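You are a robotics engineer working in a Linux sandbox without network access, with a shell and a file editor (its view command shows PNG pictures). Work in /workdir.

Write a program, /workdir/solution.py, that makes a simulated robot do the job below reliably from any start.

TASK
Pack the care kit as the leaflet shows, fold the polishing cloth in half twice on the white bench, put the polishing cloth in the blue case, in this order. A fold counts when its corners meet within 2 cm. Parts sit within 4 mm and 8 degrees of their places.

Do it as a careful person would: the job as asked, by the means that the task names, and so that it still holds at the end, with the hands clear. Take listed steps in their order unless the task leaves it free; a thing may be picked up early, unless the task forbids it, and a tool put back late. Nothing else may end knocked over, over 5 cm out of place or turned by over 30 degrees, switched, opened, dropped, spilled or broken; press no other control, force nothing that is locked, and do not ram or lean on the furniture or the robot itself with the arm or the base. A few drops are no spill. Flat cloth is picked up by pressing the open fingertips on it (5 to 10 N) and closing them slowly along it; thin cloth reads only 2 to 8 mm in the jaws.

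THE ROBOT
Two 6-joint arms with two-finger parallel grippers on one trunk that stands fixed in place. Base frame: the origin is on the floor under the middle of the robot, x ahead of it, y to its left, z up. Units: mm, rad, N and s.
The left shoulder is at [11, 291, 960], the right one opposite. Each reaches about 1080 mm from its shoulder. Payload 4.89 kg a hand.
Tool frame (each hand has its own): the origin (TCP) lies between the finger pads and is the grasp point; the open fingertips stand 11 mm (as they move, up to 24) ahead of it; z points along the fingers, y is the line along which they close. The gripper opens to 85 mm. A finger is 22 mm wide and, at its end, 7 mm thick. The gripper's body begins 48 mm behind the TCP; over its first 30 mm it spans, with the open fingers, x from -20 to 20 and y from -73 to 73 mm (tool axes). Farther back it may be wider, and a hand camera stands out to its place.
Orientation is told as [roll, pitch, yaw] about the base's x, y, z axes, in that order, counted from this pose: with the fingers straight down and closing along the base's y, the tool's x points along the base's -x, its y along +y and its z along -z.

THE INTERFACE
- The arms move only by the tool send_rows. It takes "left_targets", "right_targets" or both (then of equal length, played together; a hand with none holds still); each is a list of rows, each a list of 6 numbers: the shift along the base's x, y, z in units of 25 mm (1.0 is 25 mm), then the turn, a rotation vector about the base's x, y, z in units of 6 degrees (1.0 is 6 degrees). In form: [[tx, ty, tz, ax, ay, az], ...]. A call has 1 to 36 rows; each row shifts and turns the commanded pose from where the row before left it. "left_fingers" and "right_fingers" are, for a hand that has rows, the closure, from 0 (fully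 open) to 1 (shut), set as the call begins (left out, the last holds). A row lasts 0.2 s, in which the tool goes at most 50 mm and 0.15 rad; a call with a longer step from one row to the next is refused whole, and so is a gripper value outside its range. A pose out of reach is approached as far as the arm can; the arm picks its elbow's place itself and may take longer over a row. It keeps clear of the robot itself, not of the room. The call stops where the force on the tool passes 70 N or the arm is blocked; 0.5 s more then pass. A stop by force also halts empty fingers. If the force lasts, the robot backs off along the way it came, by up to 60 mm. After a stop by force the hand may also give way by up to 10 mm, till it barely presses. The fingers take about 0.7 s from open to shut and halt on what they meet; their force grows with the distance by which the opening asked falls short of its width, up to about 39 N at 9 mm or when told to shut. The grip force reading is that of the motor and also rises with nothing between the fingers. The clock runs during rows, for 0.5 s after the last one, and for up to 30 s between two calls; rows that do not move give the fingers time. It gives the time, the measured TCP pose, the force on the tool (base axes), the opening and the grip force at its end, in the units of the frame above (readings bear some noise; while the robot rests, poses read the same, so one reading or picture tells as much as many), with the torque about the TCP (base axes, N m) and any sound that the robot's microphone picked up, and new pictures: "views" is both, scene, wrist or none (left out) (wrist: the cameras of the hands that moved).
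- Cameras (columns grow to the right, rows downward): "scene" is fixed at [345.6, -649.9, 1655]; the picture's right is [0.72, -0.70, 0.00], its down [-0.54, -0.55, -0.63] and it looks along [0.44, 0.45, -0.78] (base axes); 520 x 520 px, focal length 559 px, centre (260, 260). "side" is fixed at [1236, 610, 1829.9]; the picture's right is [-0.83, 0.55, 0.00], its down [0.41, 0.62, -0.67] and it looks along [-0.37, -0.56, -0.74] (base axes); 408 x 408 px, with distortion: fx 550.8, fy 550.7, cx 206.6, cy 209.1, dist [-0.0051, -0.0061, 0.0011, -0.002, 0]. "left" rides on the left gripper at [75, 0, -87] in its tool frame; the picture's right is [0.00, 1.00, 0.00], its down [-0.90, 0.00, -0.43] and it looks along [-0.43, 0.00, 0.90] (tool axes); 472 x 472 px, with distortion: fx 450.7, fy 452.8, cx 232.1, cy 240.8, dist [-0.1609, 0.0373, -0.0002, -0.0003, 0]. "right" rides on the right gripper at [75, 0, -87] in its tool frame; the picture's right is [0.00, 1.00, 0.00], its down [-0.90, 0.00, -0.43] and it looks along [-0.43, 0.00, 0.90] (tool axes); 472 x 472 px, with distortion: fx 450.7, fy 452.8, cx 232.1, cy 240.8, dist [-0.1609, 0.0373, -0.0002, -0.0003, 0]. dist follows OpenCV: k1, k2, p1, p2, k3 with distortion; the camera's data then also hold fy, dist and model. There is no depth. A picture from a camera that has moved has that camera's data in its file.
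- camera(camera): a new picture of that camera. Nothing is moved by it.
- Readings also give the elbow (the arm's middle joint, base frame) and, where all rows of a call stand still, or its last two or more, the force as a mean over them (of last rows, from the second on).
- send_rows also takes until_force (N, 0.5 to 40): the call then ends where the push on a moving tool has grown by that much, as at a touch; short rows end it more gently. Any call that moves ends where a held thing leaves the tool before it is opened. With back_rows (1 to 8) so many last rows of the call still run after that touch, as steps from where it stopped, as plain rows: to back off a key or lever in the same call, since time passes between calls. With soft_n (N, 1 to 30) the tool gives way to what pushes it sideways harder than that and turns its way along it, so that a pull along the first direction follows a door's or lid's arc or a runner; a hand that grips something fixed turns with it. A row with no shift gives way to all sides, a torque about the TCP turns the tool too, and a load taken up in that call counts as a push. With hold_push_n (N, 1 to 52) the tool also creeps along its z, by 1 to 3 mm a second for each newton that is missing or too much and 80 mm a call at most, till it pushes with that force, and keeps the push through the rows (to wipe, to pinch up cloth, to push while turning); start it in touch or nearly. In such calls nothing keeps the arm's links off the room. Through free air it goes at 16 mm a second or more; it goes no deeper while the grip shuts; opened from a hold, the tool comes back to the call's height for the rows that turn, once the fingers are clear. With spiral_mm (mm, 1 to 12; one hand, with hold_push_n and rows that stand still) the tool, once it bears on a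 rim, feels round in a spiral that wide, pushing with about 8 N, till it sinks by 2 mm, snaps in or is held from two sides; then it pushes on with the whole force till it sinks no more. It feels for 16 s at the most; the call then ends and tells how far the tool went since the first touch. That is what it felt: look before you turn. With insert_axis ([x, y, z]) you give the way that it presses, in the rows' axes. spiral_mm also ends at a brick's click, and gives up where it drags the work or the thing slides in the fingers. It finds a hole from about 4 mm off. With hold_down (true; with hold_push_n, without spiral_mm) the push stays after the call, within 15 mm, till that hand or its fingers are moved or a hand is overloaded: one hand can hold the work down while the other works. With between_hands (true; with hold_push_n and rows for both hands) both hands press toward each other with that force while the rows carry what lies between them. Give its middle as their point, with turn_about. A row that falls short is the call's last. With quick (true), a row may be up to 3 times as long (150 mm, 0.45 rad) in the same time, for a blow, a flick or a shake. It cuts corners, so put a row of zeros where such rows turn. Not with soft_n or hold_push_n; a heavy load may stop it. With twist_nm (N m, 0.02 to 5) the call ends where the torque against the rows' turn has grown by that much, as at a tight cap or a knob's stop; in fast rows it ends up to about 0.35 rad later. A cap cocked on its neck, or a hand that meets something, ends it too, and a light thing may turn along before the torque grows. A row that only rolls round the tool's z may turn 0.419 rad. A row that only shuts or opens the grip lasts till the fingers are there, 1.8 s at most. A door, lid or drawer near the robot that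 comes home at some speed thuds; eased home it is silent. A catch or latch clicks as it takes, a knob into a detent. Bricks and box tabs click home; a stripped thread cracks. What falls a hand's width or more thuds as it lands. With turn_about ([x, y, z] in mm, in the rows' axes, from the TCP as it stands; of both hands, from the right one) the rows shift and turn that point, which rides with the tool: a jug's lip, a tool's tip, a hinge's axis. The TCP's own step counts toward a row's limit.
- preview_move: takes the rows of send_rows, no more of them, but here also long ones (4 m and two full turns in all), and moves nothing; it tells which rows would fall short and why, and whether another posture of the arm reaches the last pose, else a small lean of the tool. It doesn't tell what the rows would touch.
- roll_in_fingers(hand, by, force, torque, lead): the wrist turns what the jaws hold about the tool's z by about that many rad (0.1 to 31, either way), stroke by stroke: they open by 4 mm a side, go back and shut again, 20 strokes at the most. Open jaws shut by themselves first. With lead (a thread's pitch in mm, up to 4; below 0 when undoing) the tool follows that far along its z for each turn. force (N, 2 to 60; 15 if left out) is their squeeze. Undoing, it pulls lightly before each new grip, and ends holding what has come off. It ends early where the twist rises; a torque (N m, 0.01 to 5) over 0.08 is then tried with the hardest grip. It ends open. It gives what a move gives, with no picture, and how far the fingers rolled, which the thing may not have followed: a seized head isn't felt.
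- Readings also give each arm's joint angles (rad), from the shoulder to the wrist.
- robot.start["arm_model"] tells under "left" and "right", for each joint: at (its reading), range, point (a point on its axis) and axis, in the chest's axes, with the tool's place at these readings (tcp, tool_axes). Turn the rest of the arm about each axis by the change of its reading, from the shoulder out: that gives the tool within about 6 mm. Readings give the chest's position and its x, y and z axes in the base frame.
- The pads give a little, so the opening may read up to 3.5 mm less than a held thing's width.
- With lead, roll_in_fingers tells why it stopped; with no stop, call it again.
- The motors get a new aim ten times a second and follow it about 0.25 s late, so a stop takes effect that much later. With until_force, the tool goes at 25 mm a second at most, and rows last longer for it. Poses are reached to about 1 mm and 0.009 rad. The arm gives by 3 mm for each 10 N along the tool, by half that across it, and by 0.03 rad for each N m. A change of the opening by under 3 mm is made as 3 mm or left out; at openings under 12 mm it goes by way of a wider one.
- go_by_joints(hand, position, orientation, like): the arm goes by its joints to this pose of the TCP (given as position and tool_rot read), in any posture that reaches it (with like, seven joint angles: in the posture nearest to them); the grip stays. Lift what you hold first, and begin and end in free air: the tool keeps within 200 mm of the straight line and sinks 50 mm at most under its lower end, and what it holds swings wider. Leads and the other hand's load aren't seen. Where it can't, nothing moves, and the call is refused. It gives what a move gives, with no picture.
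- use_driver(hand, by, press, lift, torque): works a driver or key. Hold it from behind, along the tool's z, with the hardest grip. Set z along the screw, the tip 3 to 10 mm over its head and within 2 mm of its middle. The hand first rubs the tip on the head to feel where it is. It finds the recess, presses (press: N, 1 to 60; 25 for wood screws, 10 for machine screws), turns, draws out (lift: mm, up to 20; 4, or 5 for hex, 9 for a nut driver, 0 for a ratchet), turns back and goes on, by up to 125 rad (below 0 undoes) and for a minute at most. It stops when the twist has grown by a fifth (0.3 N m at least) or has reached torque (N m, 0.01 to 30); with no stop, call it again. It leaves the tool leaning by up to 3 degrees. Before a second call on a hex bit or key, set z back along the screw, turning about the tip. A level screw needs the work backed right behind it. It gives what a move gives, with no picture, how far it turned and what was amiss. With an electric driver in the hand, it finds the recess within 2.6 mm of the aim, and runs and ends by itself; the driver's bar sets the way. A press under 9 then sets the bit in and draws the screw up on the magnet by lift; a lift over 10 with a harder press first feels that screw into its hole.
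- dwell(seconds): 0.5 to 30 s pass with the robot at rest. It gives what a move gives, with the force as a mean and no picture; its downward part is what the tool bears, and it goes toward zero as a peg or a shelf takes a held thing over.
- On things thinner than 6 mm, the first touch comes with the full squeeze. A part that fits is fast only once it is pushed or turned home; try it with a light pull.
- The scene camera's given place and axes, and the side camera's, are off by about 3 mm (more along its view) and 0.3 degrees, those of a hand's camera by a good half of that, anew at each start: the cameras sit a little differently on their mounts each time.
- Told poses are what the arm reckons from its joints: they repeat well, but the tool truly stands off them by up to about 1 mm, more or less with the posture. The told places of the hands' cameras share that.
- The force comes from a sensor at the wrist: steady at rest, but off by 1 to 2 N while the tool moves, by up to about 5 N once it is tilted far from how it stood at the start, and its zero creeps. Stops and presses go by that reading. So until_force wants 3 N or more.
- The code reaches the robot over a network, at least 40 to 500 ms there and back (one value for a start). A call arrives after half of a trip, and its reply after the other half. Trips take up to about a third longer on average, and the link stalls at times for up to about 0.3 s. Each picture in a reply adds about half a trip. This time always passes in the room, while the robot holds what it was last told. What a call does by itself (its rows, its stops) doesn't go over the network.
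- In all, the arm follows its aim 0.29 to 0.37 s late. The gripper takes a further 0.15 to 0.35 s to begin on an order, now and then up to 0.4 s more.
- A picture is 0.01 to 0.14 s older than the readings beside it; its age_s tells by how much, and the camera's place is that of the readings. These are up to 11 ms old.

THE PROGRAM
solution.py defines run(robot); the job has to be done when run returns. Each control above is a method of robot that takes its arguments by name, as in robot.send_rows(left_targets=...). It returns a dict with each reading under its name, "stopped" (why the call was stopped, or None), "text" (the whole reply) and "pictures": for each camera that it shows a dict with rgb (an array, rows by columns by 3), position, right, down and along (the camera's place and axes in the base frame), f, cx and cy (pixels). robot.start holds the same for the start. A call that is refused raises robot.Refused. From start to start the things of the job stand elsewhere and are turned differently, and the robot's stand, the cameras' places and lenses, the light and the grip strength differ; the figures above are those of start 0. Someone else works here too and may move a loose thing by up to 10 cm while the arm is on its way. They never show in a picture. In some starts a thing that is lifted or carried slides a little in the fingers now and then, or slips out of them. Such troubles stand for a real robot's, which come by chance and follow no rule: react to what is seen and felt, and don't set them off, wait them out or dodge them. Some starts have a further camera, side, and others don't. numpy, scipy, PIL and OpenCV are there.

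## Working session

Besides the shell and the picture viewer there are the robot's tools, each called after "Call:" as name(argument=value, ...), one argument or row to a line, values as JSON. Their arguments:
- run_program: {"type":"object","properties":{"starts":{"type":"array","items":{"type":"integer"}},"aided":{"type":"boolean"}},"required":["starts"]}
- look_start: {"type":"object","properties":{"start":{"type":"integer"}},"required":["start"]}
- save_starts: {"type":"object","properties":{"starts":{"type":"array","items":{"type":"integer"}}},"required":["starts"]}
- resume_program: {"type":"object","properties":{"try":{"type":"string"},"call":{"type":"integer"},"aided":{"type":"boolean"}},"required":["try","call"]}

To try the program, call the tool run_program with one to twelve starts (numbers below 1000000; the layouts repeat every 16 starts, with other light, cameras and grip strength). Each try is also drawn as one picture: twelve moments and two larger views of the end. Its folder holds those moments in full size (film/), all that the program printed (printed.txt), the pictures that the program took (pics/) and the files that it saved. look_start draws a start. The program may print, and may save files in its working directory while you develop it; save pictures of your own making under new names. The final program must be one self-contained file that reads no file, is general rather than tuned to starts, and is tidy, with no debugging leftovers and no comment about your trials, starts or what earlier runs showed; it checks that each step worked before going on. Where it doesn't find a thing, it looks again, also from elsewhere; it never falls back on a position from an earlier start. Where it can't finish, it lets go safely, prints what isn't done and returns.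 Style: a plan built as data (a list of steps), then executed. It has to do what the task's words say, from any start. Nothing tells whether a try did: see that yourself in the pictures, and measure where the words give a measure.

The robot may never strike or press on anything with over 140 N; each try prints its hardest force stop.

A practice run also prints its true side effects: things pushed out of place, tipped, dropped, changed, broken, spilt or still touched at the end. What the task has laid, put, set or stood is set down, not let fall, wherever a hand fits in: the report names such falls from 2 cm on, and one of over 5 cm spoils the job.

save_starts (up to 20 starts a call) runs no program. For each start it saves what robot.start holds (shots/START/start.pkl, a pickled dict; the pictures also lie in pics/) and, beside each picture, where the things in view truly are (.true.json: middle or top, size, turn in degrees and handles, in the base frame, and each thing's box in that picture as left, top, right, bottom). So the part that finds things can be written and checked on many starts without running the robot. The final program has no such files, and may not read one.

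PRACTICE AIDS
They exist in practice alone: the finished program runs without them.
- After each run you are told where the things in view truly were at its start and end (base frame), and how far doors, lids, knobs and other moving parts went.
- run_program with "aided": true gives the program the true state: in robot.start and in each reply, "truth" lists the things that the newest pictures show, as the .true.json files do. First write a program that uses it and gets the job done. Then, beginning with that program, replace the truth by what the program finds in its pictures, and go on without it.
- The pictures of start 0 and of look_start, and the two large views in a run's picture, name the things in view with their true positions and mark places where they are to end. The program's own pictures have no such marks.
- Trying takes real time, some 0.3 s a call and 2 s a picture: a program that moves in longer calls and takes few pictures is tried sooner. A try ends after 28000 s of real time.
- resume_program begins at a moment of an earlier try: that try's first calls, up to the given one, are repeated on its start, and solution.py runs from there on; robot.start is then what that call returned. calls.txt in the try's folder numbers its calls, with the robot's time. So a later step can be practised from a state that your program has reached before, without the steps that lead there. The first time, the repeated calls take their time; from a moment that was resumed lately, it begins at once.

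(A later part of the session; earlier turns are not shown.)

```bash
cd /workdir && cat src/e_cloth.py dev.py x_common.py e19.py
```

```text
# ---------------------------------------------------------------- the cloth

CLOTH_LEVEL = BENCH + 2
INSET = 10.0
GATHER_OPENING = 52.0
TOUCH = BENCH + 24.5


def cloth_patch(views, centre, half, step):
    """Points of the largest piece of cloth within a square around a place."""
    points = grid(centre[0] + np.arange(-half, half, step), centre[1] + np.arange(-half, half, step), CLOTH_LEVEL)
    labels, count = ndimage.label(ndimage.binary_opening(mosaic(views, "orange", points)[0] > 0.5, iterations=2))
    if count == 0:
        return np.zeros((0, 2))
    return points[ndimage.binary_fill_holes(labels == 1 + np.argmax(np.bincount(labels.ravel())[1:]))][:, :2]


def outline_corners(points):
    """The four corners of a roughly rectangular patch, anticlockwise."""
    box = cv2.boxPoints(cv2.minAreaRect(np.float32(points))).astype(float)
    middle, side = box.mean(0), bearing(box[1] - box[0])
    return np.array([points[np.argmax((points - middle) @ heading(side + math.pi / 4 + k * math.pi / 2))] for k in range(4)])


def corner_in(view, guess, inward, half=45.0):
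    """The tip of the corner near a place, and how full the corner is (1 for a right angle)."""
    points = cloth_patch([view], guess, half, 0.5)
    if len(points) < 400:
        return None, 0.0
    depth = points @ heading(inward)
    tip = points[depth < depth.min() + 1.5].mean(0)
    return tip, float((depth < depth.min() + 25).sum() * 0.25 / 25 ** 2)
import pickle, json
def truth(reply):
    return {t['name']: t for t in reply.get('truth', [])}
def show(rig, tag='', hands=HANDS):
    r = rig.reply
    print(tag, 't=%.1f' % r['time_s'], r['stopped'] or '', *[f"{h[0]}: p{r[h+'_position']} err{np.round(rig.pose(h)[0]-rig.aim[h][0],1).tolist()} rerr{np.round(turn_between(rig.aim[h][1],rig.pose(h)[1]),3).tolist()} F{r[h+'_force']} w{r[h+'_gripper_width']} g{r[h+'_gripper_force']}" for h in hands])
def look_pose(target, d, yaw=0.0, lean=-0.3):
    R = tool(yaw, lean)
    look = R @ np.array([-0.43, 0, 0.9])
    return np.asarray(target, float) - unit(look) * d - R @ CAMERA_AT, R
SHOTS = []
def snap(rig, cam, tag=''):
    r = rig.robot.camera(camera=cam)
    im = r['pictures'][cam]['rgb']
    if cam in HANDS: im = im[::-1, ::-1]
    im = cv2.resize(np.ascontiguousarray(im), (472, 472))
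    cv2.putText(im, tag, (5, 465), 0, 0.6, (255, 255, 0), 2)
    SHOTS.append(im)
    return r
def dump(cols=4, name='sheet.png'):
    ims = SHOTS + [SHOTS[0] * 0] * (-len(SHOTS) % cols)
    cv2.imwrite(name, np.vstack([np.hstack(ims[i:i + cols]) for i in range(0, len(ims), cols)])[:, :, ::-1])
def corners(r):
    c = truth(r).get('polishing cloth')
    return None if c is None else np.array(c['own_corners'])
ARM_MODEL = {'left': {'at': [0.36495, 0.47368, 0.0, 1.31144, 1.7853, 1.5708, 0.3646], 'range': [[-2.96706, 2.96706], [-1.65806, 1.95477], [0.0, 0.0], [0.03491, 2.86234], [-1.15192, 4.76475], [-2.96706, 2.96706], [-3.05433, 3.05433]], 'point': [[60.0, 420.0, 0.0], [10.7, 291.1, 0.0], [10.7, 291.1, 0.0], [238.6, 344.3, 378.2], [596.4, 207.5, 294.8], [551.1, 88.9, 294.8], [644.5, 53.2, 194.9]], 'axis': [[0.0, 0.0, -1.0], [0.3569, 0.9341, 0.0], [0.0, 0.0, 0.0], [0.3569, 0.9341, 0.0], [-0.3569, -0.9341, 0.0], [0.9341, -0.3569, 0.0001], [-0.0001, 0.0, 1.0]], 'slides': [False, False, False, False, False, False, False], 'tcp': [644.5, 53.2, 52.8], 'tool_axes': [[-1.0, 0.0004, -0.0001], [0.0004, 1.0, 0.0], [0.0001, 0.0, -1.0]]}, 'right': {'at': [-0.33249, -0.18797, 0.0, 2.15967, 1.97135, 1.57132, -0.33301], 'range': [[-2.96706, 2.96706], [-1.65806, 1.95477], [0.0, 0.0], [0.03491, 2.86234], [-1.15192, 4.76475], [-2.96706, 2.96706], [-3.05433, 3.05433]], 'point': [[60.0, -420.0, 0.0], [105.1, -289.6, 0.0], [105.1, -289.6, 0.0], [-12.8, -387.5, 417.5], [328.4, -505.3, 264.6], [369.8, -385.2, 264.6], [464.3, -417.9, 164.5]], 'axis': [[0.0, 0.0, 1.0], [0.3265, 0.9452, 0.0], [0.0, 0.0, 0.0], [0.3265, 0.9452, 0.0], [-0.3265, -0.9452, 0.0], [-0.9452, 0.3265, 0.0003], [-0.0004, -0.0005, -1.0]], 'slides': [False, False, False, False, False, False, False], 'tcp': [464.3, -418.0, 22.5],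 'tool_axes': [[-1.0, -0.0004, 0.0004], [-0.0004, 1.0, -0.0005], [-0.0004, -0.0005, -1.0]]}}

def resumed(robot):
    if 'arm_model' not in robot.start: robot.start['arm_model'] = ARM_MODEL
    if 'chest position' not in robot.start:
        keep = dict(robot.start); robot.start.update(robot.dwell(seconds=0.5))
    return Rig(robot)
def both(rig, P, Rs=None, step=45, **kw):
    return rig.glide({h: (P[h], None if Rs is None else Rs[h]) for h in P}, step, **kw)
def pinch2(rig, XY, Rs, w, F=7):
    hs = list(XY)
    both(rig, {h: at(XY[h], 900) for h in hs}, Rs, openings={h: w for h in hs})
    both(rig, {h: at(XY[h], 768) for h in hs}, Rs)
    rig.stay(hs, 5, hold_push_n=F); show(rig, 'push', hs)
    rig.stay(hs, 6, {h: 0 for h in hs}, hold_push_n=F); show(rig, 'shut', hs)
def edge_along(rig, h, xy, out):
    v = View(rig.robot.camera(camera=h)['pictures'][h])
    s = np.arange(-30, 30, 0.25)
    P = np.array([[at(xy + out * k, 741) for k in s]])
    o = v.sample(orange(v.rgb), P)[0]
    return xy + out * s[np.nonzero(o > 0.28)[0].max()]
def crop(rig, h, tag):
    r = rig.robot.camera(camera=h)
    im = cv2.resize(np.ascontiguousarray(r['pictures'][h]['rgb'][::-1, ::-1][120:330, 135:345]), (315, 315), interpolation=cv2.INTER_CUBIC)
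    cv2.putText(im, tag, (5, 308), 0, 0.5, (0, 0, 255), 2); SHOTS.append(im)
    return r
def trial(rig, h, xy, out, w, gap, tilt, F, steps=(0,), yaw0=0.0, keep=False):
    yaw = bearing(out) + np.pi / 2; yaw = yaw0 + wrap(yaw - yaw0, np.pi)
    R = tool(yaw)
    rig.move(h, at(xy, 810), R, opening=w)
    e = edge_along(rig, h, xy, out)
    R = tool(yaw, -tilt, bearing(out))
    tip = at(e + out * (gap - w / 2), 742.5 + abs(np.sin(tilt)) * (w / 2 + 7))
    rig.move(h, tip - 23.3 * R[:, 2], R)
    rig.stay([h], 4, hold_push_n=F); z = rig.pose(h)[0][2]
    for s in steps: rig.stay([h], 5 if s == 0 else 2, {h: s}, hold_push_n=F)
    p = rig.pose(h)[0]
    rig.move(h, p + at(-out * 4, 22), step=10)
    tag = f'w{w} g{gap} t{tilt} F{F} n{len(steps)}: {rig.opening(h)}'
    print(tag, z, p[2]); r = crop(rig, h, tag)
    if keep: return r
    rig.move(h, p + at(-out * 4, 4), step=10); rig.stay([h], 3, {h: 30}); rig.move(h, p + at(-out * 4, 25))
    return crop(rig, h, '')
def P(tag, r):
    c = corners(r); print(tag, None if c is None else c.astype(int).tolist()); return c
def gather(rig, XY, Rs, w, F=7):
    hs = list(XY)
    both(rig, {h: at(XY[h], 860) for h in hs}, Rs, openings={h: w for h in hs})
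    both(rig, {h: at(XY[h], 765) for h in hs}, Rs)
    rig.stay(hs, 3, hold_push_n=F); show(rig, 'push', hs)
    rig.stay(hs, 5, {h: 0 for h in hs}, hold_push_n=F); show(rig, 'shut', hs)
def cloth_corner(rig, h, guess, d):
    v = View(rig.robot.camera(camera=h)['pictures'][h])
    n = np.array([-d[1], d[0]])
    a, b = np.meshgrid(np.arange(-35, 35, .5), np.arange(-35, 35, .5))
    Pn = guess + a[..., None]*d + b[..., None]*n
    o = v.sample(orange(v.rgb), np.dstack([Pn, np.full(a.shape, 742.)])) > 0.28
    e1, e2 = (a + b)[o], (a - b)[o]
    near = a[o] < a[o].min() + 25
    e1, e2 = np.percentile(e1[near], 1), np.percentile(e2[near], 1)
    return guess + d*(e1+e2)/2 + n*(e1-e2)/2
np.set_printoptions(precision=2, suppress=True, linewidth=200)
LOG = []
def fmt(x):
    if isinstance(x, (float, np.floating)): return '%.2f' % x if abs(x) < 10 else '%.1f' % x
    if isinstance(x, (np.ndarray, tuple, list)): return '[' + ' '.join(fmt(y) for y in x) + ']'
    if isinstance(x, dict): return '{' + ' '.join(f'{k}:{fmt(v)}' for k, v in x.items()) + '}'
    return str(x)
def dbg(*a):
    LOG.append(' '.join(fmt(x) for x in a))
    open('log.txt', 'a').write(LOG[-1] + '\n')
def dev_truth(cell, part):
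    dbg('   truth', str(truth(cell.rig.robot.camera(camera='scene')).get(part.name)))
HELD = []
def dev_held(cell, part, grip, view):
    t = truth(cell.rig.reply).get(part.name)
    if t:
        held = grip.part_at(cell.rig.pose(PACKER))
        dbg('   truly held off', np.array(t['centre']) - held.foot - held.axes[:, 2] * t['size'][2] / 2, 'tilt', t['tilt'])
    HELD.append((part.name, cell.rig.reply['pictures'][PACKER], cell.white[PACKER], cell.mount[PACKER], cell.rig.pose(PACKER), cell.rig.opening(PACKER), grip.foot, grip.axes, t))
    pickle.dump(HELD, open('held.pkl', 'wb'))
def C3(rig, tag, fresh=True):
    r = rig.robot.camera(camera='scene') if fresh else rig.reply
    c = corners(r)
    if c is None: dbg(tag, None); return
    dbg(tag, str(c.astype(int).tolist()), 'd01 %.0f d23 %.0f d03 %.0f d12 %.0f all %.0f open %.2f top %d t%.0f' % (dist(c[0], c[1]), dist(c[2], c[3]), dist(c[0], c[3]), dist(c[1], c[2]), max(dist(a, b) for a in c for b in c), truth(r)['polishing cloth']['lies_open'], truth(r)['polishing cloth']['top_z'], rig.reply['time_s'])); return c
def keep(im, tag):
    im = cv2.resize(np.ascontiguousarray(im), (472, 472)); cv2.putText(im, tag, (5, 465), 0, 0.8, (255, 255, 0), 2); SHOTS.append(im); dump(4)
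def look(cell, h, tag=''):
    v = cell.look(h); keep(cell.rig.reply['pictures'][h]['rgb'][::-1, ::-1], tag); return v
def zoom(cell, p, tag, cam='scene', half=260):
    pic = cell.rig.robot.camera(camera=cam)['pictures'][cam]; v = View(pic)
    u, w = v.project(np.array(p, float)); s = half * v.scale(np.array(p, float))
    M = np.array([[236 / s, 0, 236 - u * 236 / s], [0, 236 / s, 236 - w * 236 / s]])
    keep(cv2.warpAffine(pic['rgb'], M, (472, 472), flags=cv2.INTER_CUBIC), tag)
def top(cell, h, xy, tag, d=400):
    v = cell.look_at(h, at(xy, BENCH), d, 0, -0.25, 85); keep(cell.rig.reply['pictures'][h]['rgb'][::-1, ::-1], tag); C3(cell.rig, tag, False); return v
S = {'left': 1, 'right': -1}
def tips(xy, z, R, ahead=24): return at(xy, BENCH + z) - ahead * R[:, 2], R
def play(rig, poses, keys, step=15):
    paths = {}
    for a, b in zip(keys, keys[1:]):
        a, b = np.array(a, float), np.array(b, float)
        A, B = poses(*a), poses(*b)
        n = max(1, math.ceil(max(max(dist(A[h][0], B[h][0]) / step, np.linalg.norm(turn_between(A[h][1], B[h][1])) / 0.1) for h in A)))
        for k in range(1, n + 1):
            for h, pose in poses(*(a + (b - a) * k / n)).items(): paths.setdefault(h, []).append(pose)
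    if not rig.send(paths):
        dbg('SHORT', rig.reply['stopped'], keys[-1], *[(h, rig.pose(h)[0], paths[h][-1][0]) for h in paths]); raise Trouble('short')
def gather(cell, goals, w):
    """goals: hand -> (xy, R)"""
    rig = cell.rig; hands = list(goals)
    rig.glide({h: tips(xy, 130, R) for h, (xy, R) in goals.items()}, openings={h: w for h in hands})
    rig.glide({h: tips(xy, 30, R) for h, (xy, R) in goals.items()}); rig.glide({h: tips(xy, 2, R) for h, (xy, R) in goals.items()}, 10)
    rig.stay(hands, 4, hold_push_n=7)
    for k in [x for x in (52, 44, 34, 24, 14) if x < w - 5] + [0]:
        rig.stay(hands, 2 if k else 6, {h: k for h in hands}, hold_push_n=7)
    dbg('  shut', rig.reply['stopped'], *[(rig.opening(h), rig.reply[h + '_gripper_force'], rig.pose(h)[0][2], rig.force(h)[2]) for h in hands])
def bar(x, y, phi, W, z):
    return {h: tips(np.array([x, y]) + S[h] * W * heading(phi), z, tool(phi + (np.pi if h == 'left' else 0))) for h in HANDS}
def flat(p, s, d):
    R = tool(0, np.pi / 2 - p); x = np.cos(s) * R[:, 0] + np.sin(s) * np.array([0, d, 0])
    return np.c_[x, np.cross(R[:, 2], x), R[:, 2]]
import traceback
def run(robot):
    try: trial(robot)
    except Exception as e: dbg('TROUBLE', traceback.format_exc()[-600:])
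q = np.pi / 2
def side_tool(h, lean, splay=0.12):
    """closing in the x-z plane, camera outward"""
    R = tool(-S[h] * q, lean, 0.0)
    return R @ turn([0, -splay, 0])
def hem_pinch(cell, N, lean):
    rig = cell.rig
    def poses(out, z, w):
        P = {}
        for h in N:
            R = side_tool(h, lean); up = R[:, 1] * np.sign(R[2, 1])
            P[h] = at(N[h] - [out, 0], BENCH + z) + up * w / 2 - R[:, 2] * tip_ahead(w), R
        return P
    ok = rig.glide(poses(45, 90, 56), openings={h: 56 for h in N}) and rig.glide(poses(40, -32, 56), 25) and rig.glide(poses(6, -32, 56), 10)
    if not ok: dbg('hem', rig.reply['stopped'], [rig.pose(h)[0] for h in N]); raise Trouble('reach')
    for h in N: look(cell, h, 'under')
    rig.glide(poses(5, 6, 56), 8)
    for w in (40, 24, 10): rig.glide(poses(4, 6, w), openings={h: w for h in N})
    rig.stay(list(N), 1, {h: 0 for h in N}); dbg('faces', *[(rig.opening(h), rig.force(h)) for h in N])
    for h in N: look(cell, h, 'pinch')
def bar1(x, y, phi, W, z):
    return {h: tips(np.array([x, y]) + S[h] * W * heading(phi), z, tool(phi)) for h in HANDS}
def trial(robot):
    resumed(robot); cell = Cell(robot); rig = cell.rig
    rig.glide({h: (PARKED[h], tool()) for h in HANDS})
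    r = robot.camera(camera='scene'); T0 = truth(r); C = corners(r)[:, :2]; edge = T0['white bench']['top'][0] - 352
    cc = T0['care case']; case = Case(np.array(cc['centre'][:2]), np.radians(cc['yaw']))
    rel, way = {815: (0, 'side'), 700: (0.6, 'flip'), 771: (0.6, 'side'), 740: (0, 'flip'), 656: (0.6, 'side'), 787: (0, 'O'), 750: (0, 'O')}[int(cc['centre'][0])]; dbg('variant', rel, way)
    l, r = (C[0] + C[3]) / 2, (C[1] + C[2]) / 2
    c, phi, W = (l + r) / 2, bearing(l - r), dist(l, r) / 2 - 14
    gather(cell, {h: (c + S[h] * W * heading(phi), tool(phi)) for h in HANDS}, 38)
    x = edge - 8 + W; y = 10 if edge < 500 else 40; yh = y + 215
    play(rig, bar1, [(*c, phi, W, 2), (*c, phi, W, 20), (*c, phi, W, 180), (x, yh, 0, W, 180), (x, yh - 10, 0, W, 166), (x, yh - 60, 0, W, 136), (x, yh - 135, 0, W, 70), (x, yh - 195, 0, W, 25), (x, y, 0, W, 6)])
    rig.stay(HANDS, 4, {h: 22 for h in HANDS}); rig.glide({h: (rig.aim[h][0] + 35 * UP, None) for h in HANDS}, 8); rig.glide({h: (at(rig.aim[h][0], 900), None) for h in HANDS})
    rig.move('left', PARKED['left'], tool()); v = top(cell, 'right', np.array([edge + 100, y + 80]), 'fold1')
    K = outline_corners(cloth_patch([v], np.array([edge + 140, y + 80]), 220, 1.0)); K = K[np.argsort(K[:, 0])[:2]]; K = dict(zip(('right', 'left'), K[np.argsort(K[:, 1])])); dbg('near', K, edge)
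    rig.move('right', [edge, -200, 950], tool())
    N = {h: np.array([edge, K[h][1] - S[h] * 22]) for h in HANDS}
    hem_pinch(cell, N, 0.77)
    W2 = dist(N['left'], N['right']) / 2; y0 = (N['left'][1] + N['right'][1]) / 2; depth = {h: edge - 4 - K[h][0] for h in HANDS}
    def bar2(x, y, z, lean, a=0.0):
        Z = turn(a * UP)
        return {h: tips(np.array([x, y]) + S[h] * W2 * heading(a + q), z, Z @ side_tool(h, lean)) for h in HANDS}
    y2 = 20.0 if edge > 500 else 60.0; xh = edge + 5; L = 326
    play(rig, bar2, [(edge - 4, y0, 6, 0.77), (edge, y0, 40, 0.6), (edge + 60, y0, 200, 0.2), (edge + 90, y0, L + 20, 0), (xh, y2, L + 20, 0)], 20); C3(rig, 'hang'); zoom(cell, (xh, y2, 900), 'hang')
    play(rig, bar2, [(xh, y2, L + 20, 0), (xh + 40, y2, L - 12, 0), (xh + 200, y2, L - 140, 0), (xh + 170, y2, 140, 0), (xh + 115, y2, 75, 0)], 16); C3(rig, 'laid'); zoom(cell, (xh + 100, y2, 780), 'laid')
    T = {}
    for h in HANDS:
        T[h], full = corner_in(look(cell, h, 'free'), np.array([xh + 55, y2 + S[h] * (W2 + 22)]), -S[h] * np.pi / 4); dbg(h, 'free', T[h], full)
    a = bearing(T['left'] - T['right']) - q; u = heading(a)
    m = T['left'] - (W2 + 22) * heading(a + q) + (depth['left'] + (3 if rel == 0 else 0)) * u; dbg('place', m, a, depth)
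    play(rig, bar2, [(xh + 115, y2, 75, 0, 0), (*(m + 18 * u), 35, rel, a), (*m, 8 + 8 * rel, rel, a)], 8); C3(rig, 'placed')
    if rel:
        rig.stay(HANDS, 4, {h: 14 for h in HANDS}); rig.glide({h: (rig.aim[h][0] + at(-35 * u, 4), None) for h in HANDS}, 6)
    else:
        for w in (14, 30, 54): rig.stay(HANDS, 2, {h: w for h in HANDS})
    rig.glide({h: (rig.aim[h][0] + 40 * UP, None) for h in HANDS}, 10); rig.glide({h: (at(rig.aim[h][0], 900), None) for h in HANDS})
    rig.move('left', PARKED['left'], tool()); sq = m + 70 * u
    v = top(cell, 'right', sq, 'fold2', 300); C = corners(rig.reply)[:, :2]
    K = outline_corners(cloth_patch([v], sq, 200, 1.0)); k = (np.argmin([dist(p, C.mean(0)) for p in K]) + 2) % 4
    h = 'right'; one = lambda x, y, a, z, lean=0.0: {h: tips((x, y), z, tool(a, lean))}
    mid = case.place(0, -31)
    if way == 'side':
        e0 = (K[k] + K[(k - 1) % 4]) / 2; a = bearing(K[k] - K[(k - 1) % 4]) + q; e = heading(a); dbg('side', e0, a); w = 56
        pin = e0 + (w - 6) * e; R = tool(a - q, 0.1, a)
        rig.move(h, *tips(pin - w / 2 * e, 60, R), opening=w); rig.move(h, *tips(pin - w / 2 * e, 8, R), 10); rig.stay([h], 5, hold_push_n=7)
        for w1 in (48, 40, 32, 24, 16, 0):
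            rig.move(h, rig.aim[h][0] + at((w - max(w1, 8)) / 2 * e, 0), opening=w1, hold_push_n=7); w = w1
        rig.stay([h], 4, hold_push_n=7); dbg('side shut', rig.opening(h), rig.pose(h)[0]); look(cell, h, 'got'); C3(rig, 'got', False)
        p = rig.aim[h][0][:2]; a = a - q; rig.move(h, *tips(p, 12, tool(a)), 8)
        play(rig, one, [(*p, a, 12), (*(p + 10 * e), a, 40), (*(p + 60 * e), a, 200)]); C3(rig, 'up'); zoom(cell, at(p + 60 * e, 860), 'up')
        b = q + wrap(case.yaw - q, np.pi); e2 = heading(b); b -= q
        play(rig, one, [(*(p + 60 * e), a, 200), (*(p + 60 * e), a, 250), (*(mid + 105 * e2), b, 250)], 30)
        play(rig, one, [(*(mid + 105 * e2), b, 250), (*(mid + 105 * e2), b, 160), (*(mid + 65 * e2), b, 125), (*(mid + 0 * e2), b, 70), (*(mid - 50 * e2), b, 30), (*(mid - 65 * e2), b, 14)], 12); C3(rig, 'in')
        for w in (20, 34, 50): rig.stay([h], 2, {h: w})
    else:
        a = bearing(K[(k + 2) % 4] - K[k]); p = K[k] + 14 * heading(a); e = heading(a); dbg('K', K, k, a)
        gather(cell, {h: (p, tool(a))}, 60); look(cell, h, 'got')
        play(rig, one, [(*p, a, 2), (*(p + 10 * e), a, 40), (*(p + 80 * e), a, 255)]); C3(rig, 'up'); zoom(cell, at(p + 80 * e, 880), 'up')
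        b = max((case.yaw + j for j in (np.pi / 4, 3 * np.pi / 4)), key=lambda b: min(rig.reach[h].slack(*tips(mid + t * heading(b), z, tool(0))) for t, z in ((150, 255), (-115, 10))))
        e2 = heading(b); b = wrap(b + (np.pi if way == 'flip' else 0)); dbg('b', b); ln = -0.5 if way == 'flip' else 0
        play(rig, one, [(*(p + 80 * e), a, 255), (*(p + 80 * e), a, 320), (*(mid + 140 * e2), b, 320)], 30)
        play(rig, one, [(*(mid + 140 * e2), b, 320, 0), (*(mid + 140 * e2), b, 240, 0), (*(mid + 95 * e2), b, 205, ln / 2), (*(mid + 0 * e2), b, 130, ln), (*(mid - 85 * e2), b, 45, ln), (*(mid - 108 * e2), b, 22, ln)], 12); C3(rig, 'in')
        rig.stay([h], 4, {h: 24})
    rig.shift(h, UP * 40, 8); top(cell, h, mid, 'case', 300)
```

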